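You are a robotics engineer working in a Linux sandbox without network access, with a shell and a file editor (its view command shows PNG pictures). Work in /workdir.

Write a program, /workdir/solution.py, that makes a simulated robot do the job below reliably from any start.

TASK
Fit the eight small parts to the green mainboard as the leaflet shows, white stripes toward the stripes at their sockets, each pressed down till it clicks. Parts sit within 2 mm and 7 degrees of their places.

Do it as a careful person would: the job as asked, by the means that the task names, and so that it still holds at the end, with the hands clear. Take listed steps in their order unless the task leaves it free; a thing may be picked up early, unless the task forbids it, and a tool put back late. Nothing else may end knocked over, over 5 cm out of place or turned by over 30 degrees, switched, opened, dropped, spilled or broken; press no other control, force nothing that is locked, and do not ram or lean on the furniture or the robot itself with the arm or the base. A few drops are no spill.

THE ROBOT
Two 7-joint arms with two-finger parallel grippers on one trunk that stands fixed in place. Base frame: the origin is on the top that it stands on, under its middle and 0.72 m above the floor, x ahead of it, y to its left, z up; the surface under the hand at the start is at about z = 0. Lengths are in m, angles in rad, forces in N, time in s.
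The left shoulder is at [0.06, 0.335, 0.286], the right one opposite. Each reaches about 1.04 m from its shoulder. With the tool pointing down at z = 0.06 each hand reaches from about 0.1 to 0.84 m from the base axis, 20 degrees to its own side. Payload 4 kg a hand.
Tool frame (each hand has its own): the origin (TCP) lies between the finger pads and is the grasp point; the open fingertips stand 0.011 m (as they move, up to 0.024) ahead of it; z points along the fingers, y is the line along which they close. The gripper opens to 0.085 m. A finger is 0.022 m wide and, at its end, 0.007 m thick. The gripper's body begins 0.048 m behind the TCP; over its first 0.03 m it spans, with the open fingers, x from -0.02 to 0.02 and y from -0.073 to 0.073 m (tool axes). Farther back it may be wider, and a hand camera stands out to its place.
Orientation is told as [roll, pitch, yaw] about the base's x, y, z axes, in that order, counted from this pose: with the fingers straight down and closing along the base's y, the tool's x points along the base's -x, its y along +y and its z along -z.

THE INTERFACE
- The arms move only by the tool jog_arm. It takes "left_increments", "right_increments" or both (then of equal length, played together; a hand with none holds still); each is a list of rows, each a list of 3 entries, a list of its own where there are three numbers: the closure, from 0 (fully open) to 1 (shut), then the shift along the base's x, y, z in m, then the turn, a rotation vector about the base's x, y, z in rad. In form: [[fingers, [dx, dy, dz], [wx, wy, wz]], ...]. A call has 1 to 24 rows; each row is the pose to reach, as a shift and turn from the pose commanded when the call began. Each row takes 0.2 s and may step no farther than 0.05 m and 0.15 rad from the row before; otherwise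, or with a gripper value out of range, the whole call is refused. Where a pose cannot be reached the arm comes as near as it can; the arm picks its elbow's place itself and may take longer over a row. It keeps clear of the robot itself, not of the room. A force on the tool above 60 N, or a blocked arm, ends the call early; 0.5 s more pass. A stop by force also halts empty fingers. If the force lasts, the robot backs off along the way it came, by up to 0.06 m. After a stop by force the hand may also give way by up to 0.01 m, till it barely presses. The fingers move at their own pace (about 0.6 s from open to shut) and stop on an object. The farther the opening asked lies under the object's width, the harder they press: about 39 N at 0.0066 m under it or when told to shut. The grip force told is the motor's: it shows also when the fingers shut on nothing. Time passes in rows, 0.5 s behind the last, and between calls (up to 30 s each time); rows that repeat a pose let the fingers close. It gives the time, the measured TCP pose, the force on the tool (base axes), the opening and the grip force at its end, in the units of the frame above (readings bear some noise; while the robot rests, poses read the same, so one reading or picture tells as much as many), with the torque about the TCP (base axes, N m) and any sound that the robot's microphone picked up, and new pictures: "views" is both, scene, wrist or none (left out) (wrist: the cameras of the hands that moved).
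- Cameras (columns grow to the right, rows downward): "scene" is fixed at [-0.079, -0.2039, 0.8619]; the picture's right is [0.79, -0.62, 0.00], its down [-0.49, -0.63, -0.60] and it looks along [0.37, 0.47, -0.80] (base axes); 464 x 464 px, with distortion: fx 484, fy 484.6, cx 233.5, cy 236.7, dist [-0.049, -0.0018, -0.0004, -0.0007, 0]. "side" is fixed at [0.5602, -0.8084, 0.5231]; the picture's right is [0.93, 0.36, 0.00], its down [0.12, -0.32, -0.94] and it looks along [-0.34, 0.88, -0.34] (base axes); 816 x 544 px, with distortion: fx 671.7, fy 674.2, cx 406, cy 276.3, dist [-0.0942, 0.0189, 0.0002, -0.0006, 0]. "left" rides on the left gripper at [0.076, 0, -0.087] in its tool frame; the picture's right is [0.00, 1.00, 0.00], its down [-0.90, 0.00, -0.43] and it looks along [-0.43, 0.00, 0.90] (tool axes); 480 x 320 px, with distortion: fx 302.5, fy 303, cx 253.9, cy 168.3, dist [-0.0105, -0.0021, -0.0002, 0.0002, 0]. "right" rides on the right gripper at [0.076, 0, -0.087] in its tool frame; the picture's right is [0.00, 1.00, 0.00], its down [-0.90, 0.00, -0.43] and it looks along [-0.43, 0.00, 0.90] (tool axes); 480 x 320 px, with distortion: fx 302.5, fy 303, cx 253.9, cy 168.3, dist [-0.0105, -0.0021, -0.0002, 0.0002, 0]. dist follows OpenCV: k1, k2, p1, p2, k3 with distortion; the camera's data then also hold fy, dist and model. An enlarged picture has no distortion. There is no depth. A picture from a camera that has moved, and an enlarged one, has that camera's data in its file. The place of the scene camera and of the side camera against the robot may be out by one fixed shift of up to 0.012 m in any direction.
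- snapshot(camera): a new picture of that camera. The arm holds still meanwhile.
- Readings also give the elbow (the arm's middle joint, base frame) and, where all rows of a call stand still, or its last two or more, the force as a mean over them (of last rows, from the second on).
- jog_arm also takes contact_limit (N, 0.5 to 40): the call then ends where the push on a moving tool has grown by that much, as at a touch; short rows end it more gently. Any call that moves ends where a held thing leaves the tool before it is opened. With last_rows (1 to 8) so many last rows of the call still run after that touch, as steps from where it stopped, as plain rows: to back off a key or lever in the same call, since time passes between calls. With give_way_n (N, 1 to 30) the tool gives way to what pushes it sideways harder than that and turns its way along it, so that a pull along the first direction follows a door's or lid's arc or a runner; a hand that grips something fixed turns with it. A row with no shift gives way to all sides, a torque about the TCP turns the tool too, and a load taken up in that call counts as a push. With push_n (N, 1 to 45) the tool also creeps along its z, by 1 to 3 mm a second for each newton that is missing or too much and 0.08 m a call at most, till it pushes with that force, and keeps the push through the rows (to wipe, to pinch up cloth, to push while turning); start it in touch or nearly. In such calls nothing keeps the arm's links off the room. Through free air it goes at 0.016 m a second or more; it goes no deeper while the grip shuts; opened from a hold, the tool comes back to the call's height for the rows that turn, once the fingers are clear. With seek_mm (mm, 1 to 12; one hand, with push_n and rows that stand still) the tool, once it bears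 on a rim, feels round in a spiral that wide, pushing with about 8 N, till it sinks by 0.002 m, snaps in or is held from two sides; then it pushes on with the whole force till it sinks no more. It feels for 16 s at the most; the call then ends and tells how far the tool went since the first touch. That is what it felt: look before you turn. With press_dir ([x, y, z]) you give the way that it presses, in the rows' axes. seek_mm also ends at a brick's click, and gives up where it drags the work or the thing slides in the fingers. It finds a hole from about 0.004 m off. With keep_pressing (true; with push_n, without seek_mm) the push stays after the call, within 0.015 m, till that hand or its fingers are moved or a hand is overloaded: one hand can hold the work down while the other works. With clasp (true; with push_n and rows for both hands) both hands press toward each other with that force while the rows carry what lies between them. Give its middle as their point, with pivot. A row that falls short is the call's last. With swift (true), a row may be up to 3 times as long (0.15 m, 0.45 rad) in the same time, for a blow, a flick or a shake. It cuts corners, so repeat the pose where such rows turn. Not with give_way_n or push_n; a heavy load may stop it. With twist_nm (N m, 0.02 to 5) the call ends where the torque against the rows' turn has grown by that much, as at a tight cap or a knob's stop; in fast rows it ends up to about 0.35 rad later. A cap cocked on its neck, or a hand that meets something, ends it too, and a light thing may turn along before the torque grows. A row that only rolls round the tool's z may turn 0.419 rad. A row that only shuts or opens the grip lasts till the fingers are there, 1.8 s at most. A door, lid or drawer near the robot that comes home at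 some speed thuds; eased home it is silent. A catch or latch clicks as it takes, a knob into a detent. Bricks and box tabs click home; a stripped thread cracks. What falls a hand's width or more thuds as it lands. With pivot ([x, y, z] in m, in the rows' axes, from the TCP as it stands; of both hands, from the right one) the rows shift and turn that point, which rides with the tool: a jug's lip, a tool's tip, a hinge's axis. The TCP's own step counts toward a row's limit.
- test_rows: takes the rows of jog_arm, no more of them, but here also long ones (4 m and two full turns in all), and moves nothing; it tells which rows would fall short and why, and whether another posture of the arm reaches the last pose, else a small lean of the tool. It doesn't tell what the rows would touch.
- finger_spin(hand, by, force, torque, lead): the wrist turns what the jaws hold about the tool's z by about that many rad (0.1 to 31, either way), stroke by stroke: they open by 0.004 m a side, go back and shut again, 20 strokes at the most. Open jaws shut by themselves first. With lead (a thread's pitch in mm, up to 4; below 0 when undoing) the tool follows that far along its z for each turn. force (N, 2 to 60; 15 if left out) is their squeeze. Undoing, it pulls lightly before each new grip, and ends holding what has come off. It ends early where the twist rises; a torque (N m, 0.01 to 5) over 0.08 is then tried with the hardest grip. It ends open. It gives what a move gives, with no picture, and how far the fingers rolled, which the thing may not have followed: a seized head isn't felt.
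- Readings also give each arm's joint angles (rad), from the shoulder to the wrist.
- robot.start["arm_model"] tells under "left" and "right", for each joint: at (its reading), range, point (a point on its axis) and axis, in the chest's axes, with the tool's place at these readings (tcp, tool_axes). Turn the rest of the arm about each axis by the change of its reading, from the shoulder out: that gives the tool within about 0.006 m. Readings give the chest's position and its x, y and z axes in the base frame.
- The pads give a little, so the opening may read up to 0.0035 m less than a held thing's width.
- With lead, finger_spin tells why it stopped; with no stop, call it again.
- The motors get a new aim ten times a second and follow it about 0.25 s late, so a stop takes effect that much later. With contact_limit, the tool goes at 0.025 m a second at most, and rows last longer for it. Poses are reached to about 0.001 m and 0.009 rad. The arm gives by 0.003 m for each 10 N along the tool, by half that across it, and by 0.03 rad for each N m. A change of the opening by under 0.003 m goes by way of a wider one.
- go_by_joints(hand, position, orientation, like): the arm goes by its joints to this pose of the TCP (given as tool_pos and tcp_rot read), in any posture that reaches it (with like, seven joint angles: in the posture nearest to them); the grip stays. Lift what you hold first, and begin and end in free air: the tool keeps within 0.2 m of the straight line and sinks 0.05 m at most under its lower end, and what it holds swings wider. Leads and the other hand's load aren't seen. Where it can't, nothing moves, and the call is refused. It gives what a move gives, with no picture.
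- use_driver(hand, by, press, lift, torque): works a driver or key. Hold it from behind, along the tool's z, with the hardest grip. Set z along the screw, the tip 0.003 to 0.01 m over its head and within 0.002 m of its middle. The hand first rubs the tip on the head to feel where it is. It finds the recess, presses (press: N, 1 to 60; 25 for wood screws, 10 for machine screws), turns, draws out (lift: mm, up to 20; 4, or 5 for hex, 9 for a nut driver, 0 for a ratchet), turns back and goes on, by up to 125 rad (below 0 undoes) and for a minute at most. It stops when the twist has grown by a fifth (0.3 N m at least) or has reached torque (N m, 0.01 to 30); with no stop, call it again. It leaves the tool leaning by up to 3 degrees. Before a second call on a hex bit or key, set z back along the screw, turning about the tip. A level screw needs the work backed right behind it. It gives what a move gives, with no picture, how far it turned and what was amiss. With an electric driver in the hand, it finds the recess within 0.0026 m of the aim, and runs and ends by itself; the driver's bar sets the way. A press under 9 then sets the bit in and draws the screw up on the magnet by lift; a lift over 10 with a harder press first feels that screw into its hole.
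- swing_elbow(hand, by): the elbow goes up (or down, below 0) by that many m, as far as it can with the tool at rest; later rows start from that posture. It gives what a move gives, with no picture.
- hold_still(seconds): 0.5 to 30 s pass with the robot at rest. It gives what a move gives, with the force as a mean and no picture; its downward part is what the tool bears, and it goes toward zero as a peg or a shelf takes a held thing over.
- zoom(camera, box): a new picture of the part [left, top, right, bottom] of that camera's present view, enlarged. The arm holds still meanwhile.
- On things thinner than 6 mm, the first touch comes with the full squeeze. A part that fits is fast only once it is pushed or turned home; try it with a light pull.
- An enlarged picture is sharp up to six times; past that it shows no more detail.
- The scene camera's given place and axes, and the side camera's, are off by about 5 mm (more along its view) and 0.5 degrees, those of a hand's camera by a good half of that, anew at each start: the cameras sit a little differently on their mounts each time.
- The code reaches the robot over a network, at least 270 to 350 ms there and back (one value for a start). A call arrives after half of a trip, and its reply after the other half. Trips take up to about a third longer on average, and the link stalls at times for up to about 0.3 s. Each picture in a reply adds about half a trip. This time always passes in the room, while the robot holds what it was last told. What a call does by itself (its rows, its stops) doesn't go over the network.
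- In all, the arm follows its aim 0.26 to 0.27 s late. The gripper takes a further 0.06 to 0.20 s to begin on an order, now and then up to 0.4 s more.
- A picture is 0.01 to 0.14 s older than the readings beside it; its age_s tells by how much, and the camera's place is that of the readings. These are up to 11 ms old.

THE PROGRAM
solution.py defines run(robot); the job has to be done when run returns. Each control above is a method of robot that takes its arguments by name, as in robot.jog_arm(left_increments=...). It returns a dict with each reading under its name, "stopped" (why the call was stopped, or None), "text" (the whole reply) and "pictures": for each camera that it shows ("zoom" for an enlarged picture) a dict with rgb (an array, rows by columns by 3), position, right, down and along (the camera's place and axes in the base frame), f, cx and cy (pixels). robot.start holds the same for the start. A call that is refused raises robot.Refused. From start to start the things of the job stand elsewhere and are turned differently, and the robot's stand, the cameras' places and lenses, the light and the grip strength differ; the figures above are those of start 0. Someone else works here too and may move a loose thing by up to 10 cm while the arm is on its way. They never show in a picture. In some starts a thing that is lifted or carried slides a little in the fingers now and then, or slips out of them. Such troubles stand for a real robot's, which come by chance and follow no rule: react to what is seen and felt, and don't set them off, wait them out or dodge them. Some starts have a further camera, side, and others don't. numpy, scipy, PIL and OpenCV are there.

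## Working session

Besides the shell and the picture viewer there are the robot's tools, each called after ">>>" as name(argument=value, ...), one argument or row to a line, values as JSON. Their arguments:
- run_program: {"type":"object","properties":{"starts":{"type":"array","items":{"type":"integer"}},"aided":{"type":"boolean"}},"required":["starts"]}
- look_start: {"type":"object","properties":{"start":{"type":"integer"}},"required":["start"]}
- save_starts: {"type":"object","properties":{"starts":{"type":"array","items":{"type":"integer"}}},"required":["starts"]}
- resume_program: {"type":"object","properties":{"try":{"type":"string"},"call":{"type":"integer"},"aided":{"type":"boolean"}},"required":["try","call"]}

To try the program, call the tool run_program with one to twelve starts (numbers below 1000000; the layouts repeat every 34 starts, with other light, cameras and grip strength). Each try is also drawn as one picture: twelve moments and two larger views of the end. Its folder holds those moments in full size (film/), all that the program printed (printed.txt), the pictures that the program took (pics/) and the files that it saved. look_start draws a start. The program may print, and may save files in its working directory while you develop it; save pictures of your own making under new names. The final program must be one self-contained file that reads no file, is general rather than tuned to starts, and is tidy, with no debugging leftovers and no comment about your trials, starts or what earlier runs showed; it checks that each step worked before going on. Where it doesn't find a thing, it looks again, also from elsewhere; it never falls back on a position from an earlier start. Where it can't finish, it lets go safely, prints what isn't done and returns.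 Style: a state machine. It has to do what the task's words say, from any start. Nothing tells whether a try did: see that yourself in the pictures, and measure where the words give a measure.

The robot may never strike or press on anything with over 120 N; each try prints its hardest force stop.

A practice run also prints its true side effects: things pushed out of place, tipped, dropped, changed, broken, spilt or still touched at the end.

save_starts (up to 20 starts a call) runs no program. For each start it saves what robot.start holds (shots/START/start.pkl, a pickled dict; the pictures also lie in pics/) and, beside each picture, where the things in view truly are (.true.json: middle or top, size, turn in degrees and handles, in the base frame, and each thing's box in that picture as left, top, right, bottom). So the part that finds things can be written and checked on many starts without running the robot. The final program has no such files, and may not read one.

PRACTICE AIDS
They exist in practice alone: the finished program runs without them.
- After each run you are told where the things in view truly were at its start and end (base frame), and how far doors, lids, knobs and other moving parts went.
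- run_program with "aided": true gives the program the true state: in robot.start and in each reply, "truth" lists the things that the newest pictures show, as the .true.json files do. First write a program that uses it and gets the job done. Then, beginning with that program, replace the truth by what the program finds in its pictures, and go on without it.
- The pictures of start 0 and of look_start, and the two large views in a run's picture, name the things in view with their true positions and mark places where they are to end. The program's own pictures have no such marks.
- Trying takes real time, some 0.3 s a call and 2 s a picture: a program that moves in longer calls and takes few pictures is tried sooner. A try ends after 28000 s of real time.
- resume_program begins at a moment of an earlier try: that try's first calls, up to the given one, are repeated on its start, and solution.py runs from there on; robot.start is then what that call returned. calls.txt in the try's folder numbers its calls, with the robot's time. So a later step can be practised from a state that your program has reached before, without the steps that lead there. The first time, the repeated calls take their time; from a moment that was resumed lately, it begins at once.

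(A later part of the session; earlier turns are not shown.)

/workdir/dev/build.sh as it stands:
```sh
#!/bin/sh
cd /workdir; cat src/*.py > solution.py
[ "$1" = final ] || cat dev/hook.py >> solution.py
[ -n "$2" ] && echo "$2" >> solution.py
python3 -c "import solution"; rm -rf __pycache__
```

>>> run_program(
  starts=[118,124,111,125,126,135,122,105,130,114,121,133],
  aided=false,
)

```text
start 118: the program ran to its end; ended at 765 s after 332 calls; force stops 0; side effects: none; picture: runs/023_start118/film.png
truly, at the start (base frame, m): driver module middle [0.314, 0.374, 0.012], turned 50.0 degrees; driver module middle [0.297, 0.613, 0.012], turned 16.0 degrees; driver module middle [0.182, 0.579, 0.012], turned 169.0 degrees; processor module middle [0.116, 0.669, 0.01], turned 20.0 degrees; plug-in relay middle [0.348, 0.267, 0.017], turned 141.0 degrees; flat fuse middle [0.067, 0.442, 0.002], turned -25.0 degrees; motor connector middle [0.248, 0.137, 0.011], turned -145.0 degrees; power connector middle [0.306, 0.318, 0.011], turned 71.0 degrees; thumb nut middle [0.255, 0.016, 0.022], turned -90.0 degrees; thumb nut middle [0.255, -0.036, 0.022], turned -90.0 degrees; ring roller middle [0.201, 0.028, 0.019], turned -90.0 degrees; ring roller middle [0.201, -0.01, 0.019], turned -90.0 degrees; reducer leaflet middle [0.529, -0.175, 0.133], turned -90.0 degrees; peg holder middle [0.215, -0.01, 0.008], turned -90.0 degrees; ring roller middle [0.201, -0.048, 0.019], turned -90.0 degrees; fuse holder middle [0.17, 0.505, 0.007], turned -90.0 degrees
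truly, at the end (base frame, m): driver module middle [0.231, 0.335, 0.031], turned -90.0 degrees; driver module middle [0.231, 0.411, 0.031], turned -90.0 degrees; driver module middle [0.231, 0.373, 0.031], turned -90.0 degrees; processor module middle [0.182, 0.41, 0.03], turned -90.0 degrees; plug-in relay middle [0.23, 0.295, 0.036], turned -90.0 degrees; flat fuse middle [0.177, 0.372, 0.03], turned 90.0 degrees; motor connector middle [0.175, 0.333, 0.03], turned -90.0 degrees; power connector middle [0.175, 0.295, 0.03], turned -91.0 degrees
CARRY: a move was stopped: stopped (left hand): the held thing left the tool; the commanded pose is now the measured one
All eight parts are fitted.

start 124: the program ran to its end; ended at 541 s after 228 calls; force stops 0; side effects: none; picture: runs/023_start124/film.png
truly, at the start (base frame, m): driver module middle [0.078, 0.126, 0.012], turned 178.0 degrees; driver module middle [0.179, 0.213, 0.012], turned 37.0 degrees; driver module middle [0.328, -0.044, 0.012], turned 168.0 degrees; processor module middle [0.095, 0.073, 0.01], turned 18.0 degrees; plug-in relay middle [0.236, 0.168, 0.017], turned 7.0 degrees; flat fuse middle [0.064, 0.03, 0.002], turned 46.0 degrees; motor connector middle [0.337, -0.202, 0.011], turned 47.0 degrees; power connector middle [0.224, -0.173, 0.011], turned -96.0 degrees; mainboard leaflet middle [0.519, -0.084, 0.133], turned -93.0 degrees; thumb nut middle [0.255, -0.334, 0.022], turned -90.0 degrees; thumb nut middle [0.255, -0.386, 0.022], turned -90.0 degrees; ring roller middle [0.201, -0.322, 0.019], turned -90.0 degrees; ring roller middle [0.201, -0.36, 0.019], turned -90.0 degrees; peg holder middle [0.215, -0.36, 0.008], turned -90.0 degrees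; ring roller middle [0.163, -0.322, 0.019], turned -90.0 degrees; fuse holder middle [0.17, 0.155, 0.007], turned -90.0 degrees
truly, at the end (base frame, m): driver module middle [0.231, 0.061, 0.031], turned -90.0 degrees; driver module middle [0.231, 0.023, 0.031], turned -90.0 degrees; driver module middle [0.231, -0.015, 0.031], turned -90.0 degrees; processor module middle [0.182, 0.059, 0.03], turned -90.0 degrees; plug-in relay middle [0.23, -0.055, 0.036], turned -90.0 degrees; flat fuse middle [0.177, 0.022, 0.029], turned -90.0 degrees; motor connector middle [0.175, -0.017, 0.03], turned -90.0 degrees; power connector middle [0.175, -0.055, 0.03], turned -91.0 degrees
All eight parts are fitted.

start 111: the program ran to its end; ended at 618 s after 263 calls; force stops 0; side effects: none; picture: runs/023_start111/film.png
truly, at the start (base frame, m): driver module middle [0.189, 0.554, 0.012], turned -88.0 degrees; driver module middle [0.366, 0.393, 0.012], turned -124.0 degrees; driver module middle [0.246, 0.156, 0.012], turned -143.0 degrees; processor module middle [0.286, 0.659, 0.01], turned 88.0 degrees; plug-in relay middle [0.268, 0.5, 0.017], turned 169.0 degrees; flat fuse middle [0.389, 0.543, 0.002], turned 9.0 degrees; motor connector middle [0.361, 0.435, 0.011], turned -169.0 degrees; power connector middle [0.316, 0.205, 0.011], turned 177.0 degrees; thumb nut middle [0.255, 0.016, 0.022], turned -90.0 degrees; thumb nut middle [0.255, -0.036, 0.022], turned -90.0 degrees; mainboard leaflet middle [0.528, 0.379, 0.133], turned -91.0 degrees; reducer leaflet middle [0.529, -0.175, 0.133], turned -90.0 degrees; ring roller middle [0.201, -0.01, 0.019], turned -90.0 degrees; ring roller middle [0.201, 0.028, 0.019], turned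 -90.0 degrees; ring roller middle [0.201, -0.048, 0.019], turned -90.0 degrees; peg holder middle [0.215, -0.01, 0.008], turned -90.0 degrees
truly, at the end (base frame, m): driver module middle [0.231, 0.411, 0.031], turned -90.0 degrees; driver module middle [0.231, 0.373, 0.031], turned -90.0 degrees; driver module middle [0.231, 0.335, 0.031], turned -90.0 degrees; processor module middle [0.182, 0.409, 0.03], turned -89.0 degrees; plug-in relay middle [0.23, 0.295, 0.037], turned -90.0 degrees; flat fuse middle [0.177, 0.372, 0.03], turned -90.0 degrees; motor connector middle [0.175, 0.333, 0.03], turned -91.0 degrees; power connector middle [0.175, 0.295, 0.03], turned -90.0 degrees
All eight parts are fitted.

start 125: the program ran to its end; ended at 757 s after 331 calls; force stops 0; side effects: none; picture: runs/023_start125/film.png
truly, at the start (base frame, m): driver module middle [0.358, 0.37, 0.012], turned -61.0 degrees; driver module middle [0.179, 0.57, 0.012], turned 1.0 degrees; driver module middle [0.173, 0.639, 0.012], turned -76.0 degrees; processor module middle [0.303, 0.517, 0.01], turned 80.0 degrees; plug-in relay middle [0.188, 0.126, 0.017], turned 178.0 degrees; flat fuse middle [0.174, 0.703, 0.002], turned -92.0 degrees; motor connector middle [0.23, 0.209, 0.011], turned 149.0 degrees; power connector middle [0.037, 0.404, 0.011], turned -119.0 degrees; fuse holder middle [0.17, 0.505, 0.007], turned -90.0 degrees; thumb nut middle [0.255, 0.016, 0.022], turned -90.0 degrees; thumb nut middle [0.255, -0.036, 0.022], turned -90.0 degrees; reducer leaflet middle [0.529, -0.175, 0.133], turned -90.0 degrees; ring roller middle [0.201, 0.028, 0.019], turned -90.0 degrees; ring roller middle [0.201, -0.01, 0.019], turned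 -90.0 degrees; ring roller middle [0.201, -0.048, 0.019], turned -90.0 degrees; peg holder middle [0.215, -0.01, 0.008], turned -90.0 degrees
truly, at the end (base frame, m): driver module middle [0.231, 0.411, 0.031], turned -91.0 degrees; driver module middle [0.231, 0.335, 0.031], turned -90.0 degrees; driver module middle [0.231, 0.373, 0.031], turned -89.0 degrees; processor module middle [0.182, 0.409, 0.03], turned -90.0 degrees; plug-in relay middle [0.23, 0.295, 0.036], turned -90.0 degrees; flat fuse middle [0.177, 0.372, 0.03], turned -90.0 degrees; motor connector middle [0.175, 0.333, 0.03], turned -90.0 degrees; power connector middle [0.175, 0.295, 0.03], turned -90.0 degrees
CARRY: a move was stopped: stopped (left hand): the held thing left the tool; the commanded pose is now the measured one
CARRY: a move was stopped: stopped (left hand): the held thing left the tool; the commanded pose is now the measured one
All eight parts are fitted.

start 126: the program ran to its end; ended at 538 s after 236 calls; force stops 0; side effects: none; picture: runs/023_start126/film.png
truly, at the start (base frame, m): driver module middle [0.227, 0.539, 0.012], turned 116.0 degrees; driver module middle [0.183, 0.676, 0.012], turned -130.0 degrees; driver module middle [0.259, 0.611, 0.012], turned -29.0 degrees; processor module middle [0.313, 0.369, 0.01], turned 26.0 degrees; plug-in relay middle [0.24, 0.154, 0.017], turned 136.0 degrees; flat fuse middle [0.303, 0.465, 0.002], turned 11.0 degrees; motor connector middle [0.308, 0.153, 0.011], turned 128.0 degrees; power connector middle [0.222, 0.206, 0.011], turned 173.0 degrees; mainboard leaflet middle [0.491, 0.293, 0.133], turned -79.0 degrees; thumb nut middle [0.255, 0.016, 0.022], turned -90.0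 degrees; thumb nut middle [0.255, -0.036, 0.022], turned -90.0 degrees; fuse holder middle [0.17, 0.505, 0.007], turned -90.0 degrees; ring roller middle [0.201, 0.028, 0.019], turned -90.0 degrees; ring roller middle [0.201, -0.01, 0.019], turned -90.0 degrees; peg holder middle [0.215, -0.01, 0.008], turned -90.0 degrees; ring roller middle [0.201, -0.048, 0.019], turned -90.0 degrees
truly, at the end (base frame, m): driver module middle [0.231, 0.335, 0.031], turned -90.0 degrees; driver module middle [0.231, 0.411, 0.031], turned -90.0 degrees; driver module middle [0.231, 0.373, 0.031], turned -90.0 degrees; processor module middle [0.182, 0.409, 0.03], turned -90.0 degrees; plug-in relay middle [0.23, 0.295, 0.036], turned -90.0 degrees; flat fuse middle [0.177, 0.372, 0.03], turned -90.0 degrees; motor connector middle [0.175, 0.333, 0.03], turned -90.0 degrees; power connector middle [0.175, 0.295, 0.03], turned -90.0 degrees
All eight parts are fitted.

start 135: the program ran to its end; ended at 782 s after 346 calls; force stops 0; side effects: none; picture: runs/023_start135/film.png
truly, at the start (base frame, m): driver module middle [0.06, 0.751, 0.012], turned -82.0 degrees; driver module middle [0.312, 0.731, 0.012], turned -1.0 degrees; driver module middle [0.05, 0.67, 0.012], turned 130.0 degrees; processor module middle [0.323, 0.541, 0.01], turned 52.0 degrees; plug-in relay middle [0.262, 0.407, 0.017], turned 133.0 degrees; flat fuse middle [0.235, 0.702, 0.002], turned -126.0 degrees; motor connector middle [0.178, 0.29, 0.011], turned -87.0 degrees; power connector middle [0.084, 0.557, 0.011], turned 132.0 degrees; reducer leaflet middle [0.529, 0.025, 0.133], turned -90.0 degrees; fuse holder middle [0.17, 0.705, 0.007], turned -90.0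 degrees; thumb nut middle [0.255, 0.164, 0.022], turned -90.0 degrees; lobed disc middle [0.247, -0.113, 0.022], turned -75.0 degrees; ring roller middle [0.201, 0.152, 0.019], turned -90.0 degrees; thumb nut middle [0.255, 0.216, 0.022], turned -90.0 degrees; disc holder middle [0.215, -0.115, 0.011], turned -90.0 degrees; brass eccentric middle [0.173, -0.118, 0.023], turned -90.0 degrees
truly, at the end (base frame, m): driver module middle [0.231, 0.611, 0.031], turned -90.0 degrees; driver module middle [0.231, 0.573, 0.031], turned -90.0 degrees; driver module middle [0.231, 0.535, 0.031], turned -90.0 degrees; processor module middle [0.182, 0.609, 0.03], turned -90.0 degrees; plug-in relay middle [0.23, 0.495, 0.036], turned -90.0 degrees; flat fuse middle [0.177, 0.572, 0.029], turned 90.0 degrees; motor connector middle [0.175, 0.533, 0.03], turned -89.0 degrees; power connector middle [0.175, 0.495, 0.03], turned -90.0 degrees
ALIGN: the hand was stopped on its way to the socket
CARRY: a move was stopped: stopped (left hand): the held thing left the tool; the commanded pose is now the measured one
GRASP: the fingers did not close on the flat fuse as planned
GRASP: the fingers did not close on the flat fuse as planned
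GRASP: the fingers did not close on the flat fuse as planned
GRASP: the fingers did not close on the flat fuse as planned
All eight parts are fitted.

start 122: the program ran to its end; ended at 521 s after 234 calls; force stops 0; side effects: none; picture: runs/023_start122/film.png
truly, at the start (base frame, m): driver module middle [0.023, 0.558, 0.012], turned -111.0 degrees; driver module middle [0.311, 0.418, 0.012], turned 5.0 degrees; driver module middle [0.348, 0.698, 0.012], turned -93.0 degrees; processor module middle [0.235, 0.73, 0.01], turned -176.0 degrees; plug-in relay middle [0.219, 0.406, 0.017], turned -128.0 degrees; flat fuse middle [0.148, 0.782, 0.002], turned 85.0 degrees; motor connector middle [0.279, 0.693, 0.011], turned -132.0 degrees; power connector middle [0.326, 0.583, 0.011], turned 52.0 degrees; reducer leaflet middle [0.529, 0.025, 0.133], turned -90.0 degrees; thumb nut middle [0.255, 0.164, 0.022], turned -90.0 degrees; lobed disc middle [0.247, -0.113, 0.022], turned -75.0 degrees; ring roller middle [0.201, 0.152, 0.019], turned -90.0 degrees; thumb nut middle [0.255, 0.216, 0.022], turned -90.0 degrees; disc holder middle [0.215, -0.115, 0.011], turned -90.0 degrees; brass eccentric middle [0.173, -0.118, 0.023], turned -90.0 degrees; fuse holder middle [0.17, 0.705, 0.007], turned -90.0 degrees
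truly, at the end (base frame, m): driver module middle [0.231, 0.535, 0.031], turned -90.0 degrees; driver module middle [0.231, 0.573, 0.031], turned -90.0 degrees; driver module middle [0.231, 0.611, 0.031], turned -90.0 degrees; processor module middle [0.182, 0.609, 0.03], turned -90.0 degrees; plug-in relay middle [0.23, 0.495, 0.036], turned -90.0 degrees; flat fuse middle [0.177, 0.572, 0.029], turned 90.0 degrees; motor connector middle [0.175, 0.533, 0.03], turned -91.0 degrees; power connector middle [0.175, 0.495, 0.03], turned -90.0 degrees
ALIGN: the part sits so that the fingers would meet the board's fittings
All eight parts are fitted.

start 105: the program ran to its end; ended at 624 s after 241 calls; force stops 0; side effects: none; picture: runs/023_start105/film.png
truly, at the start (base frame, m): driver module middle [0.31, 0.46, 0.012], turned -43.0 degrees; driver module middle [0.116, 0.124, 0.012], turned 29.0 degrees; driver module middle [0.384, 0.209, 0.012], turned 86.0 degrees; processor module middle [0.378, 0.287, 0.01], turned 52.0 degrees; plug-in relay middle [0.374, 0.135, 0.017], turned -26.0 degrees; flat fuse middle [0.094, 0.462, 0.002], turned 106.0 degrees; motor connector middle [0.153, -0.037, 0.011], turned -40.0 degrees; power connector middle [0.153, 0.161, 0.011], turned 103.0 degrees; thumb nut middle [0.305, -0.134, 0.022], turned -90.0 degrees; mainboard leaflet middle [0.565, 0.144, 0.133], turned -89.0 degrees; ring roller middle [0.251, -0.122, 0.019], turned -90.0 degrees; thumb nut middle [0.305, -0.186, 0.022], turned -90.0 degrees; ring roller middle [0.251, -0.16, 0.019], turned -90.0 degrees; ring roller middle [0.213, -0.122, 0.019], turned -90.0 degrees; peg holder middle [0.265, -0.16, 0.008], turned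 -90.0 degrees; ring roller middle [0.213, -0.16, 0.019], turned -90.0 degrees
truly, at the end (base frame, m): driver module middle [0.281, 0.223, 0.031], turned -90.0 degrees; driver module middle [0.281, 0.185, 0.031], turned -90.0 degrees; driver module middle [0.281, 0.261, 0.031], turned -90.0 degrees; processor module middle [0.232, 0.259, 0.03], turned -90.0 degrees; plug-in relay middle [0.28, 0.145, 0.036], turned -90.0 degrees; flat fuse middle [0.227, 0.222, 0.03], turned -90.0 degrees; motor connector middle [0.225, 0.183, 0.03], turned -91.0 degrees; power connector middle [0.225, 0.145, 0.03], turned -90.0 degrees
GRASP: the fingers did not close on the power connector as planned
REACH: the power connector is no longer where it was
All eight parts are fitted.

start 130: the program ran to its end; ended at 787 s after 328 calls; force stops 0; side effects: none; picture: runs/023_start130/film.png
truly, at the start (base frame, m): driver module middle [0.349, 0.449, 0.012], turned 141.0 degrees; driver module middle [0.277, 0.378, 0.012], turned -31.0 degrees; driver module middle [0.389, 0.193, 0.012], turned -61.0 degrees; processor module middle [0.351, 0.372, 0.01], turned 19.0 degrees; plug-in relay middle [0.139, 0.002, 0.017], turned 17.0 degrees; flat fuse middle [0.334, 0.244, 0.002], turned 153.0 degrees; motor connector middle [0.209, 0.062, 0.011], turned 101.0 degrees; power connector middle [0.14, 0.184, 0.011], turned -51.0 degrees; thumb nut middle [0.305, -0.134, 0.022], turned -90.0 degrees; mainboard leaflet middle [0.541, 0.239, 0.133], turned -91.0 degrees; ring roller middle [0.251, -0.122, 0.019], turned -90.0 degrees; ring roller middle [0.213, -0.122, 0.019], turned -90.0 degrees; thumb nut middle [0.305, -0.186, 0.022], turned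 -90.0 degrees; ring roller middle [0.251, -0.16, 0.019], turned -90.0 degrees; peg holder middle [0.265, -0.16, 0.008], turned -90.0 degrees; ring roller middle [0.213, -0.16, 0.019], turned -90.0 degrees
truly, at the end (base frame, m): driver module middle [0.281, 0.223, 0.031], turned -90.0 degrees; driver module middle [0.281, 0.261, 0.031], turned -90.0 degrees; driver module middle [0.281, 0.185, 0.031], turned -90.0 degrees; processor module middle [0.232, 0.259, 0.03], turned -90.0 degrees; plug-in relay middle [0.28, 0.145, 0.036], turned -90.0 degrees; flat fuse middle [0.227, 0.222, 0.029], turned -90.0 degrees; motor connector middle [0.225, 0.183, 0.03], turned -90.0 degrees; power connector middle [0.225, 0.145, 0.03], turned -90.0 degrees
GRASP: the fingers did not close on the driver module as planned
REACH: the driver module is no longer where it was
PUSH_HOME: the flat fuse has left its place in the fingers
All eight parts are fitted.

start 114: the program ran to its end; ended at 575 s after 234 calls; force stops 0; side effects: none; picture: runs/023_start114/film.png
truly, at the start (base frame, m): driver module middle [0.321, 0.406, 0.012], turned -87.0 degrees; driver module middle [0.3, 0.266, 0.012], turned 38.0 degrees; driver module middle [0.284, -0.006, 0.012], turned 9.0 degrees; processor module middle [0.343, 0.147, 0.01], turned 77.0 degrees; plug-in relay middle [0.127, 0.23, 0.017], turned 132.0 degrees; flat fuse middle [0.275, 0.193, 0.005], turned 91.0 degrees; motor connector middle [0.083, 0.152, 0.011], turned -141.0 degrees; power connector middle [0.097, -0.068, 0.011], turned -149.0 degrees; mainboard leaflet middle [0.501, 0.221, 0.133], turned -85.0 degrees; thumb nut middle [0.255, -0.184, 0.022], turned -90.0 degrees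; ring roller middle [0.201, -0.172, 0.019], turned -90.0 degrees; thumb nut middle [0.255, -0.236, 0.022], turned -90.0 degrees; ring roller middle [0.163, -0.172, 0.019], turned -90.0 degrees; ring roller middle [0.201, -0.21, 0.019], turned -90.0 degrees; peg holder middle [0.215, -0.21, 0.008], turned -90.0 degrees; ring roller middle [0.163, -0.21, 0.019], turned -90.0 degrees
truly, at the end (base frame, m): driver module middle [0.231, 0.173, 0.031], turned -90.0 degrees; driver module middle [0.231, 0.211, 0.031], turned -90.0 degrees; driver module middle [0.231, 0.135, 0.031], turned -90.0 degrees; processor module middle [0.182, 0.209, 0.03], turned -90.0 degrees; plug-in relay middle [0.23, 0.095, 0.036], turned -90.0 degrees; flat fuse middle [0.177, 0.172, 0.03], turned -90.0 degrees; motor connector middle [0.175, 0.133, 0.03], turned -90.0 degrees; power connector middle [0.175, 0.095, 0.03], turned -90.0 degrees
REACH: the flat fuse is no longer where it was
REACH: the flat fuse is no longer where it was
All eight parts are fitted.

start 121: the program ran to its end; ended at 705 s after 291 calls; force stops 0; side effects: none; picture: runs/023_start121/film.png
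truly, at the start (base frame, m): driver module middle [0.149, 0.273, 0.012], turned 87.0 degrees; driver module middle [0.375, 0.292, 0.012], turned 67.0 degrees; driver module middle [0.259, 0.526, 0.012], turned -87.0 degrees; processor module middle [0.144, 0.453, 0.01], turned -134.0 degrees; plug-in relay middle [0.121, 0.18, 0.017], turned -49.0 degrees; flat fuse middle [0.423, 0.503, 0.002], turned -80.0 degrees; motor connector middle [0.274, 0.139, 0.011], turned -29.0 degrees; power connector middle [0.116, 0.125, 0.011], turned 74.0 degrees; mainboard leaflet middle [0.55, 0.388, 0.133], turned -94.0 degrees; thumb nut middle [0.305, -0.034, 0.022], turned -90.0 degrees; thumb nut middle [0.305, -0.086, 0.022], turned -90.0 degrees; ring roller middle [0.251, -0.022, 0.019], turned -90.0 degrees; ring roller middle [0.251, -0.06, 0.019], turned -90.0 degrees; ring roller middle [0.213, -0.022, 0.019], turned -90.0 degrees; peg holder middle [0.265, -0.06, 0.008], turned -90.0 degrees; ring roller middle [0.251, -0.098, 0.019], turned -90.0 degrees
truly, at the end (base frame, m): driver module middle [0.281, 0.285, 0.031], turned -90.0 degrees; driver module middle [0.281, 0.323, 0.031], turned -90.0 degrees; driver module middle [0.281, 0.361, 0.031], turned -90.0 degrees; processor module middle [0.232, 0.359, 0.03], turned -90.0 degrees; plug-in relay middle [0.28, 0.245, 0.036], turned -90.0 degrees; flat fuse middle [0.227, 0.322, 0.029], turned -90.0 degrees; motor connector middle [0.225, 0.283, 0.03], turned -90.0 degrees; power connector middle [0.225, 0.245, 0.03], turned -90.0 degrees
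All eight parts are fitted.

start 133: the program ran to its end; ended at 717 s after 299 calls; force stops 0; side effects: none; picture: runs/023_start133/film.png
truly, at the start (base frame, m): driver module middle [0.173, 0.284, 0.012], turned -67.0 degrees; driver module middle [0.422, 0.322, 0.012], turned 125.0 degrees; driver module middle [0.344, 0.524, 0.012], turned -5.0 degrees; processor module middle [0.309, 0.46, 0.01], turned 84.0 degrees; plug-in relay middle [0.074, 0.157, 0.017], turned 72.0 degrees; flat fuse middle [0.442, 0.459, 0.002], turned 56.0 degrees; motor connector middle [0.42, 0.384, 0.011], turned 118.0 degrees; power connector middle [0.261, 0.101, 0.011], turned -58.0 degrees; fuse holder middle [0.27, 0.405, 0.007], turned -90.0 degrees; thumb nut middle [0.355, -0.084, 0.022], turned -90.0 degrees; ring roller middle [0.301, -0.072, 0.019], turned -90.0 degrees; mainboard leaflet middle [0.59, 0.31, 0.133], turned -89.0 degrees; thumb nut middle [0.355, -0.136, 0.022], turned -90.0 degrees; ring roller middle [0.301, -0.11, 0.019], turned -90.0 degrees; ring roller middle [0.263, -0.072, 0.019], turned -90.0 degrees; ring roller middle [0.263, -0.11, 0.019], turned -90.0 degrees
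truly, at the end (base frame, m): driver module middle [0.331, 0.273, 0.031], turned -90.0 degrees; driver module middle [0.331, 0.235, 0.031], turned -90.0 degrees; driver module middle [0.331, 0.311, 0.031], turned -90.0 degrees; processor module middle [0.282, 0.309, 0.03], turned -90.0 degrees; plug-in relay middle [0.33, 0.195, 0.036], turned -90.0 degrees; flat fuse middle [0.277, 0.272, 0.029], turned -90.0 degrees; motor connector middle [0.275, 0.233, 0.03], turned -90.0 degrees; power connector middle [0.275, 0.195, 0.03], turned -90.0 degrees
LIFT: the flat fuse is not seen where it should be in the fingers
RECOVER: the held part does not come free
All eight parts are fitted.
```

```bash
cd /workdir && ls runs/023_start111 && cat dev/clicks.py && head -30 runs/023_start111/calls.txt | cut -c1-250; cat runs/023_start111/printed.txt; cat dev/show.py
```

```text
calls.txt
film
film.png
pics
printed.txt
solution.py
import glob,re,sys
for d in sorted(glob.glob(f'/workdir/runs/{int(sys.argv[1]):03d}_start*')):
    out=[]; st=''; t=open(d+'/full.txt').read()
    for l in t.split('\n'):
        m=re.search(r'plan_transfer \S+ (\w\w\w)',l)
        if m: k=m[1]
        if l.startswith('INSERT t'): out.append(k)
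        if l.startswith('PUSH_HOME t'): out.append('P')
        if 'push_n' in l and ('snap' in l or 'click' in l): out[-1]+='*'
    print(d.split('start')[1],' '.join(out))
1 1.9 s zoom
2 7.2 s go_by_joints
3 10.4 s go_by_joints
4 13.5 s go_by_joints
5 16.7 s go_by_joints
6 19.9 s go_by_joints
7 20.2 s snapshot
8 20.7 s snapshot
9 24.9 s go_by_joints
10 27.4 s go_by_joints
11 27.7 s snapshot
12 35.6 s go_by_joints
13 42.3 s go_by_joints
14 42.6 s snapshot
15 46.2 s go_by_joints
16 49.2 s go_by_joints
17 49.5 s snapshot
18 56.1 s go_by_joints
19 62.1 s go_by_joints
20 62.4 s snapshot
21 63.2 s zoom
22 64.3 s zoom
23 72.1 s go_by_joints
24 72.5 s snapshot
25 73.2 s zoom
26 76.3 s go_by_joints
27 76.6 s snapshot
28 77.3 s zoom
29 78.2 s zoom
30 79.2 s zoom
All eight parts are fitted.
from common import *
g=load('a','b','c','d','e','f','g','h','i'); globals().update({k:v for k,v in g.items() if k[0]!='_'})
KN={k.name:k for k in KINDS+(HOLDER,)}
def log(run):
    n,_,s=str(run).partition('.')
    return pickle.load(open(glob.glob(f'/workdir/runs/{int(n):03d}_start{s or "*"}/log.pkl')[0],'rb'))
def mkview(e):
    cover=[(finger_shape(max(0,2*(-y-0.008))),f) for y,f in e['hand']]
    return View(e['pic'],e['frame'],cover)
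if __name__=='__main__':
    ims=[]; run=None
    for a in sys.argv[1:]:
        if ':' in a: run,a=a.split(':'); L=log(run)['log']
        raw=a.endswith('r'); e=L[int(a.rstrip('r'))]; v=mkview(e)
        if e.get('fit') is None or raw: im=np.clip(np.float32(e['pic']['rgb'])*130/np.median(v.rgb.max(-1)),0,255).astype('u1')
        else: im=overlay(g,v,KN[e['kind']].shape if 'kind' in e else BOARD,e['fit'])
        if im.shape[0]>320: s=min(480/im.shape[1],320/im.shape[0]); im=cv2.resize(im,None,fx=s,fy=s,interpolation=cv2.INTER_AREA)
        cv2.putText(im,f'{run}:{a}',(4,14),0,.5,(255,255,0),1); ims.append(im)
    if os.path.exists('/workdir/view/a.png'): os.remove('/workdir/view/a.png')
    sheet(ims,3)
```

View /workdir/runs/023_start111/film.png

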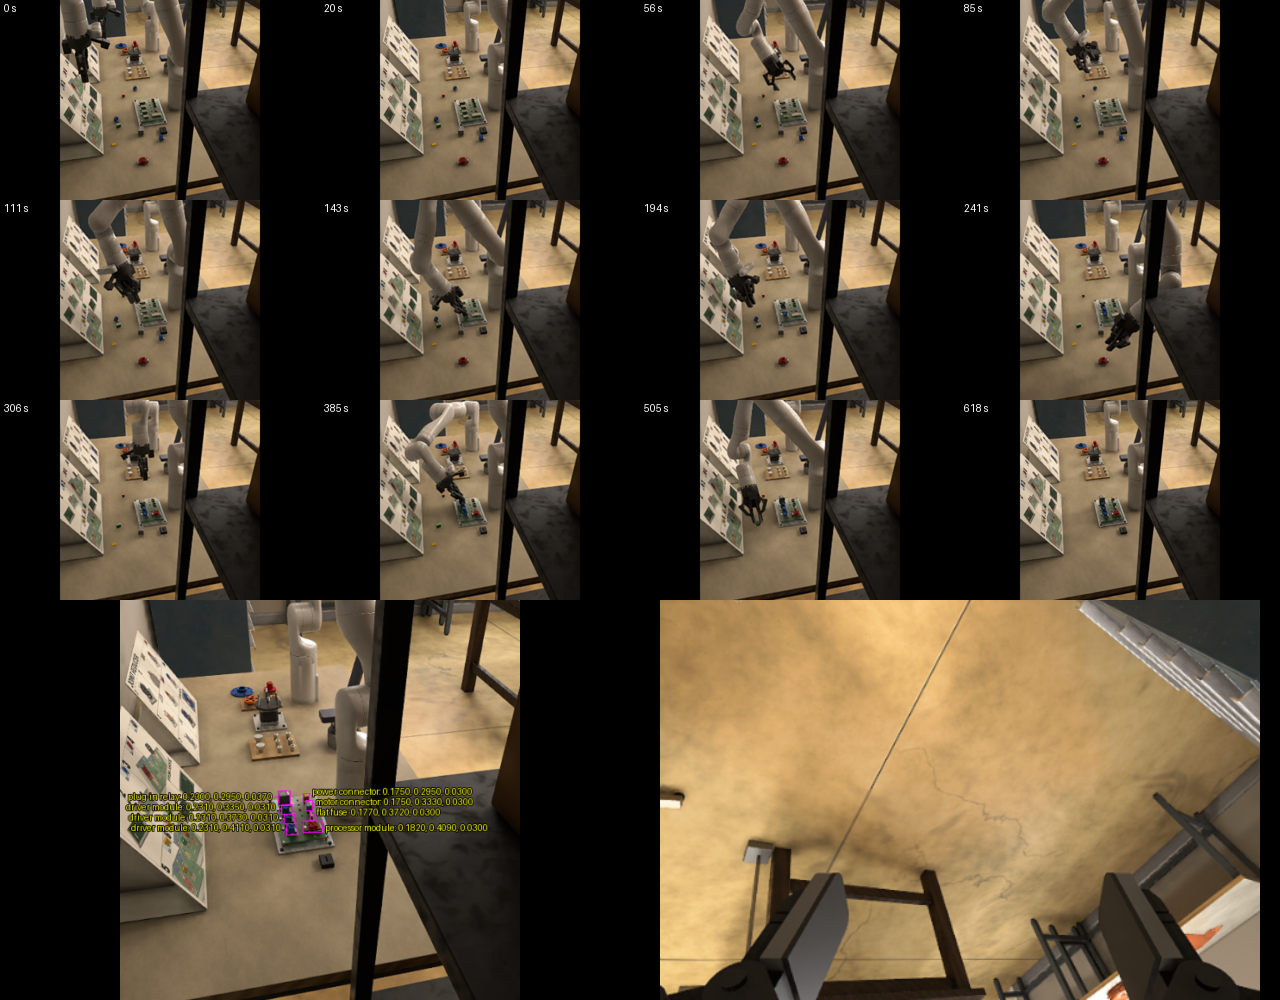

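```bash
cd /workdir && cat dev/hook.py; cat dev/stress.sh; cat dev/after.sh; ls runs/023_start135/pics | wc -l; ls runs/023_start135/pics | head
```

```text
# ======== development hooks (not part of the final program)
import pickle as _pickle, time as _time, traceback as _tb
np.set_printoptions(precision=4, suppress=True, linewidth=200)
_LOG = []
def _fmt(F):
    return f"{(F[:3,3]*1000).round(1)} yaw {math.degrees(math.atan2(F[1,0],F[0,0])):.1f} tilt {math.degrees(math.acos(np.clip(F[2,2],-1,1))):.1f}"
def _keep(tag, view, **kw):
    _LOG.append(dict(tag=tag, pic=view.pic, frame=view.frame, hand=view.hand, **kw)); return len(_LOG)-1
_vi = View.__init__
def _view_init(self, picture, frame=None, cover=()):
    _vi(self, picture, frame, cover); self.pic = picture; self.hand = [(s.low[0,1], f) for s, f in cover]
View.__init__ = _view_init
def _wrap(name, show):
    f = globals()[name]
    def w(*a, **k):
        t = _time.process_time(); r = f(*a, **k); print(f"    {name} [{_time.process_time()-t:.1f}s]", show(r, *a, **k)); return r
    globals()[name] = w
_wrap('locate_part', lambda r, v, kind, place, grounds, o, strayed, hints=(): f"#{_keep('part', v, kind=kind.name, place=place, grounds=grounds, fit=r[0])} {kind.name} at {(place*1000).round()} {grounds} -> c {(apply(r[0], kind.shape.centre)*1000).round(1) if r[0] is not None else None} {_fmt(r[0])[-24:] if r[0] is not None else ''} a {r[1]:.2f}")
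_wrap('locate_held', lambda r, v, kind, tool, held, o: f"#{_keep('held', v, kind=kind.name, tool=tool, prior=held, fit=tool@r[0])} d {((apply(r[0],kind.shape.centre)-apply(held,kind.shape.centre))*1000).round(2)} rot {(turn_vector(r[0]@inverse(held))).round(3)} a {r[1]:.2f} | c {(apply(tool@r[0],kind.shape.centre)*1000).round(1)} {_fmt(tool@r[0])[-22:]} prior c {(apply(tool@held,kind.shape.centre)*1000).round(1)}")
_wrap('refit_board', lambda r, v, *a: f"#{_keep('board', v, fit=r[0])} {_fmt(r[0])} a {r[1]:.2f}")
_wrap('locate_board', lambda r, v: f"{_fmt(r[0]) if r[0] is not None else None} a {r[1]:.2f}")
_wrap('locate_leaflet', lambda r, vs, b: f"{(apply(r[0], LEAFLET.centre)*1000).round() if r[0] is not None else None} {_fmt(r[0]) if r[0] is not None else None} a {r[1]:.2f}")
_wrap('spots', lambda r, v, b, bodies, sc: f"#{_keep('spots', v, board=b, leaflet=sc[0][1])} {len(r)}")
_wrap('calibrate_mount', lambda r, s, b: f"mount {((inverse(NOMINAL_MOUNT)@r[0])[:3,3]*1000).round(1)} {(turn_vector(inverse(NOMINAL_MOUNT)@r[0])*1000).round(1)} board {_fmt(r[1])} scatter {r[2].round(1)}")
def _plan(m, *a):
    if m is None: return None
    ti = lambda F: round(math.degrees(math.acos(np.clip(-(F@m.grip.tool)[2,2],-1,1))))
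    return f"{m.part.kind.name} {m.hand} socket {m.socket} cost {m.cost:.1f} {m.grip.family} tilt {ti(m.part.frame)}/{ti(m.goal)} tip {(apply(m.grip.tool, tip_reach(m.grip.width)*Z)*1000).round(1)} goal {_fmt(m.goal)}"
_wrap('plan_transfer', _plan)
_cmd = Rig.command
def _command(self, control, hand, target, /, **k):
    try: s = _cmd(self, control, hand, target, **k)
    except Refusal as e:
        print('      REFUSED', hand, self.joints(hand).round(3).tolist(), np.round(k.get('like', 0), 3).tolist(), self.joints(other_hand(hand)).round(3).tolist(), e); raise
    r = self.reading; self.calls = getattr(self, 'calls', 0) + 1
    o = {a: b for a, b in k.items() if a in ('contact_limit', 'push_n', 'seek_mm')}
    err = (self.tool(hand)[:3,3]-target[:3,3])*1000
    if s or 'push_n' in k or r.get('heard') or np.linalg.norm(err) > 2.5 or _VERBOSE or ('like' in k and np.abs(self.joints(hand)-k['like']).max() > 0.15):
        print(f"      t{r['clock']} {'joints' if 'like' in k else 'jog'} {o} err {err.round(1)} rot {apart(self.tool(hand),target)[1]:.3f} F {r[hand+'_wrist_force']} w {r[hand+'_gripper_width']} {r.get('heard') or ''} {r.get(f'the {hand} tool went since the first touch') or ''} {(s or '')[:90]}", (self.joints(hand)-k['like']).round(2) if 'like' in k else '')
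    return s
Rig.command = _command
_VERBOSE = _TRUTH = False
def _state(name):
    f = getattr(Job, name)
    def w(self):
        print(f"{name.upper()} t{self.rig.reading['clock']} cpu{_time.process_time():.0f}"); return f(self)
    setattr(Job, name, w)
for _s in State:
    if _s is not State.DONE: _state(_s.name.lower())
_is = Job.is_seated
def _is_seated(self, socket):
    global fit_edges
    f = fit_edges
    def w(views, shape, frame, *a, **k):
        r = f(views, shape, frame, *a, **k); D = inverse(frame)@r[0]
        print(f"    seated? #{_keep('seated', views[0], kind=SOCKETS[socket][0].name, fit=r[0], seat=frame)} {(D[:3,3]*1000).round(1)} {turn_vector(D).round(3)} a {r[1]:.2f}"); return r
    fit_edges = w
    try: return _is(self, socket)
    finally: fit_edges = f
Job.is_seated = _is_seated
class _Spy:
    def __init__(self, robot): self._r = robot
    def __getattr__(self, n): return getattr(self._r, n)
    def zoom(self, **k):
        r = self._r.zoom(**k)
        T = [t for t in r.get('truth') or [] if any(w in t['name'] for w in ('module', 'relay', 'fuse', 'connector'))]
        p = r['pictures']['zoom']; ray = np.array(p['along'])+np.array(p['right'])*(240-p['cx'])/p['f']+np.array(p['down'])*(160-p['cy'])/p['f']
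        if k['camera'] in HANDS and _TRUTH:
            q = self._r.hold_still(seconds=0.5) if not T else r
            T = [t for t in q.get('truth') or [] if any(w in t['name'] for w in ('module', 'relay', 'fuse', 'connector'))]
            T.sort(key=lambda t: -unit(np.array(t['centre'])-p['position'])@ray)
            if T: print('      truth', [(t['name'][:9], t['centre'], t['yaw'], t['tilt']) for t in T[:1]])
        return r
def run(robot):
    job = Job(_Spy(robot))
    try: job.run()
    except Exception: print(_tb.format_exc())
    _pickle.dump(dict(log=_LOG, board=job.bench.board, mount=job.rig.mount, leaflet=job.bench.leaflet), open('log.pkl', 'wb'))
import builtins as _b
_full = None
def print(*a):
    global _full
    _full = _full or open('full.txt', 'w')
    s = ' '.join(map(str, a)); _full.write(s + '\n'); _full.flush()
    if s.startswith(('EXP', 'Traceback', 'All ', 'Not ', 'The ')) or s[:3].isupper() and ': ' in s[:13]: _b.print(s[:2000 if s[0] == 'T' else 110])
#!/bin/sh
cd /workdir; cat src/*.py dev/hook.py dev/exp_drop.py > solution.py
echo "_SALT = ${1:-0}; _P = dict(dri=0.25, pro=0.5, rel=0.5, fla=0.5, mot=0.5, pow=0.5); $2" >> solution.py
python3 -c "import solution"; rm -rf __pycache__
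#!/bin/sh
# after.sh RUN START FROMPATTERN NLINES
f=$(ls -d /workdir/runs/$(printf %03d $1)_start$2)/full.txt
n=$(grep -n -m1 -E "$3" $f | cut -d: -f1); n=$((n>${5:-6}?n-${5:-6}:1))
tail -n +$n $f | grep -v "spots \[\|^RECOVER t\|^CHOOSE t\|^RELEASE t\|^CHECK t\|refit_board" | sed -E 's/ cpu[0-9]+//; s/\[[0-9.]+s\] //; s/ +/ /g; s/0\.018000000000000002/.018/; s/stopped in row.*//; s/ module//; s/locate_//' | cut -c1-175 | head -$4
224
000_left.json
000_left.png
000_right.json
000_right.png
000_scene.json
000_scene.png
000_side.json
000_side.png
001_zoom.json
001_zoom.png
```

```bash
cd /workdir && cat src/i_rig.py; sed -n 1,30p src/a_head.py
```

```text
# ---------------------------------------------------------------- the robot

GIVE = 0.00025      # m for each N on the tool


class Setback(Exception):
    """A step did not work."""


class NoRoute(Setback):
    """No free way leads to a posture."""


class Refusal(Setback):
    """The robot would not make a move."""


def finger_shape(opening):
    """The fingers as the hand's camera sees them; they leave the edges of a held part free."""
    pad, tip = opening / 2 / MM, tip_reach(opening) / MM
    boxes = []
    for side in (-1, 1):
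        boxes += [box("hand", 0, side * (pad + 4.5), 22, 7, tip - 40, tip - 0.5),
                  box("hand", 0, side * (pad + 10), 18, 9, tip - 40, tip - 3),
                  box("hand", 0, side * (pad + 22), 36, 42, -70, tip - 34)]
    return Shape(boxes, 100)


class Rig:
    """The robot's controls and cameras in terms of poses."""

    def __init__(self, robot):
        self.robot, self.reading = robot, robot.start
        self.aim = {hand: self.tool(hand) for hand in HANDS}
        self.closure = dict.fromkeys(HANDS, 0.0)
        self.clicked = False
        self.pictures = dict(robot.start["pictures"])
        self.fixed_cameras = [name for name in ("scene", "side") if name in self.pictures]
        self.mount = dict.fromkeys(HANDS, NOMINAL_MOUNT)
        self.mount.update({name: told_camera(self.pictures[name]) for name in self.fixed_cameras})

    def tool(self, hand):
        rotation = Rotation.from_euler("xyz", self.reading[f"{hand}_tcp_rot"]).as_matrix()
        return pose(self.reading[f"{hand}_tool_pos"], rotation @ TOOL_DOWN)

    def joints(self, hand):
        return np.array(self.reading[f"{hand}_joint angles"], float)

    def opening(self, hand):
        return float(np.clip(self.reading[f"{hand}_gripper_width"], 0, FULL_OPENING))

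    def force(self, hand):
        return np.array(self.reading[f"{hand}_wrist_force"], float)

    def command(self, control, hand, target, /, **arguments):
        """Makes a call that moves a hand to the target; returns why it stopped early, or None."""
        try:
            self.reading = control(**arguments)
        except self.robot.Refused as refusal:
            raise Refusal(f"a move was refused: {refusal}") from refusal
        stopped = self.reading["stopped"]
        self.clicked |= any(word in str(self.reading.get("heard")) for word in ("snap", "click"))
        distance, angle = apart(self.tool(hand), target)
        self.aim[hand] = self.tool(hand) if stopped or distance > 0.006 or angle > 0.06 else target
        return stopped

    def jog(self, hand, waypoints, pace=0.02, **options):
        """Moves along straight lines through the poses, by at most `pace` a row."""
        origin = last = self.aim[hand]
        rows = []
        for target in waypoints:
            step = np.r_[target[:3, 3] - last[:3, 3], turn_vector(target @ inverse(last))]
            count = math.ceil(max(np.linalg.norm(step[:3]) / pace, np.linalg.norm(step[3:]) / 0.1, 1))
            count = min(count, 24 // len(waypoints))
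            for share in np.arange(1, count + 1) / count:
                frame = nudged(last, share * step, last[:3, 3])
                rows.append([self.closure[hand], (frame[:3, 3] - origin[:3, 3]).tolist(),
                             turn_vector(frame @ inverse(origin)).tolist()])
            last = target
        return self.command(self.robot.jog_arm, hand, last, **{f"{hand}_increments": rows}, **options)

    def set_opening(self, hand, opening):
        self.closure[hand] = float(np.clip(1 - opening / FULL_OPENING, 0, 1))
        self.jog(hand, [self.aim[hand]] * 3)

    def settle(self, hand, target, tolerance):
        """Corrects what is left between the measured pose and the target."""
        for gain in (0.8, 0.6, 0.5):
            tool = self.tool(hand)
            distance, angle = apart(tool, target)
            if distance < tolerance and angle < 0.02:
                return
            step = gain * np.r_[target[:3, 3] - tool[:3, 3], turn_vector(target @ inverse(tool))]
            if self.jog(hand, [nudged(self.aim[hand], step, self.aim[hand][:3, 3])], contact_limit=6):
                return

    def press_down(self, hand, force, **seek):
        """Presses down, feeling for a hole if told to, and takes the push off again."""
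        self.clicked = False
        self.jog(hand, [self.aim[hand]] * (3 if seek else 10), push_n=force, press_dir=[0, 0, -1], **seek)
        if not self.reading["stopped"]:
            self.aim[hand] = shifted(self.tool(hand), -GIVE * self.force(hand))
            self.jog(hand, [self.tool(hand)])

    def go_to(self, hand, joints, halvings=2):
        """Goes by the joints to a posture; a step that is refused is made in smaller ones."""
        tool = forward(hand, joints)[2]
        angles = Rotation.from_matrix(tool[:3, :3] @ TOOL_DOWN).as_euler("xyz")
        try:
            stopped = self.command(self.robot.go_by_joints, hand, tool, hand=hand, position=tool[:3, 3].tolist(),
                                   orientation=angles.tolist(), like=joints.tolist())
        except Refusal:
            if halvings:
                self.go_to(hand, (self.joints(hand) + joints) / 2, halvings - 1)
                return self.go_to(hand, joints, halvings - 1)
            stopped = self.jog(hand, [tool])
            if not alike(self.tool(hand), tool, 0.01, 0.08):
                raise
        if stopped:
            raise Setback(f"a move was stopped: {stopped}")

    def follow(self, hand, path):
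        """Goes through the postures, in steps that keep the tool near its line."""
        for goal in path:
            start = self.joints(hand)
            count = math.ceil(max(swing(start, goal) / 1.1, abs(goal[6] - start[6]) / 2.8, 1))
            for joints in np.linspace(start, goal, count + 1)[1:]:
                self.go_to(hand, joints)

    def view(self, camera, picture=None):
        """A picture of the camera as it stands now; by default its last whole one."""
        picture = picture or self.pictures[camera]
        if camera not in HANDS:
            return View(picture, self.mount[camera])
        tool = self.tool(camera)
        return View(picture, tool @ self.mount[camera], [(finger_shape(self.opening(camera)), tool)])

    def snapshot(self, camera):
        self.pictures[camera] = self.robot.snapshot(camera=camera)["pictures"][camera]
        return self.view(camera)

    def zoom(self, camera, point, radius):
        """An enlarged picture that shows at least this radius about a point."""
        whole = self.view(camera)
        share = np.clip(2 * radius / whole.pixel_size(point) / whole.size.min(), 1 / 6, 1)
        half = share * whole.size / 2
        centre = np.clip(whole.project(point), half, whole.size - half)
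        frame = np.rint(np.r_[centre - half, centre + half]).astype(int).tolist()
        return self.view(camera, self.robot.zoom(camera=camera, box=frame)["pictures"]["zoom"])


"""Fits the eight small parts to the mainboard in the leaflet's order.

Vision: the board and the parts are box models whose colours and edges are matched to the
hand cameras' pictures; each hand camera is calibrated on the board. Motion: grasps, postures
and paths are chosen with an arm model and a clearance model. The job is the state machine Job.
Poses are 4 x 4 matrices in the base frame; the box models are written in mm.
"""
import contextlib
import dataclasses
import enum
import functools
import itertools
import math

import cv2
import numpy as np
from scipy.optimize import least_squares
from scipy.sparse.csgraph import dijkstra
from scipy.spatial import ConvexHull
from scipy.spatial.transform import Rotation

MM = 0.001
X, Y, Z = np.eye(3)
HANDS = ("left", "right")


def other_hand(hand):
    return {"left": "right", "right": "left"}.get(hand)
```

```bash
cd /workdir && cp solution.py /tmp/final_023.py && cp -r src /tmp/src_023 && dev/build.sh dev
```

```text
(no output)
```

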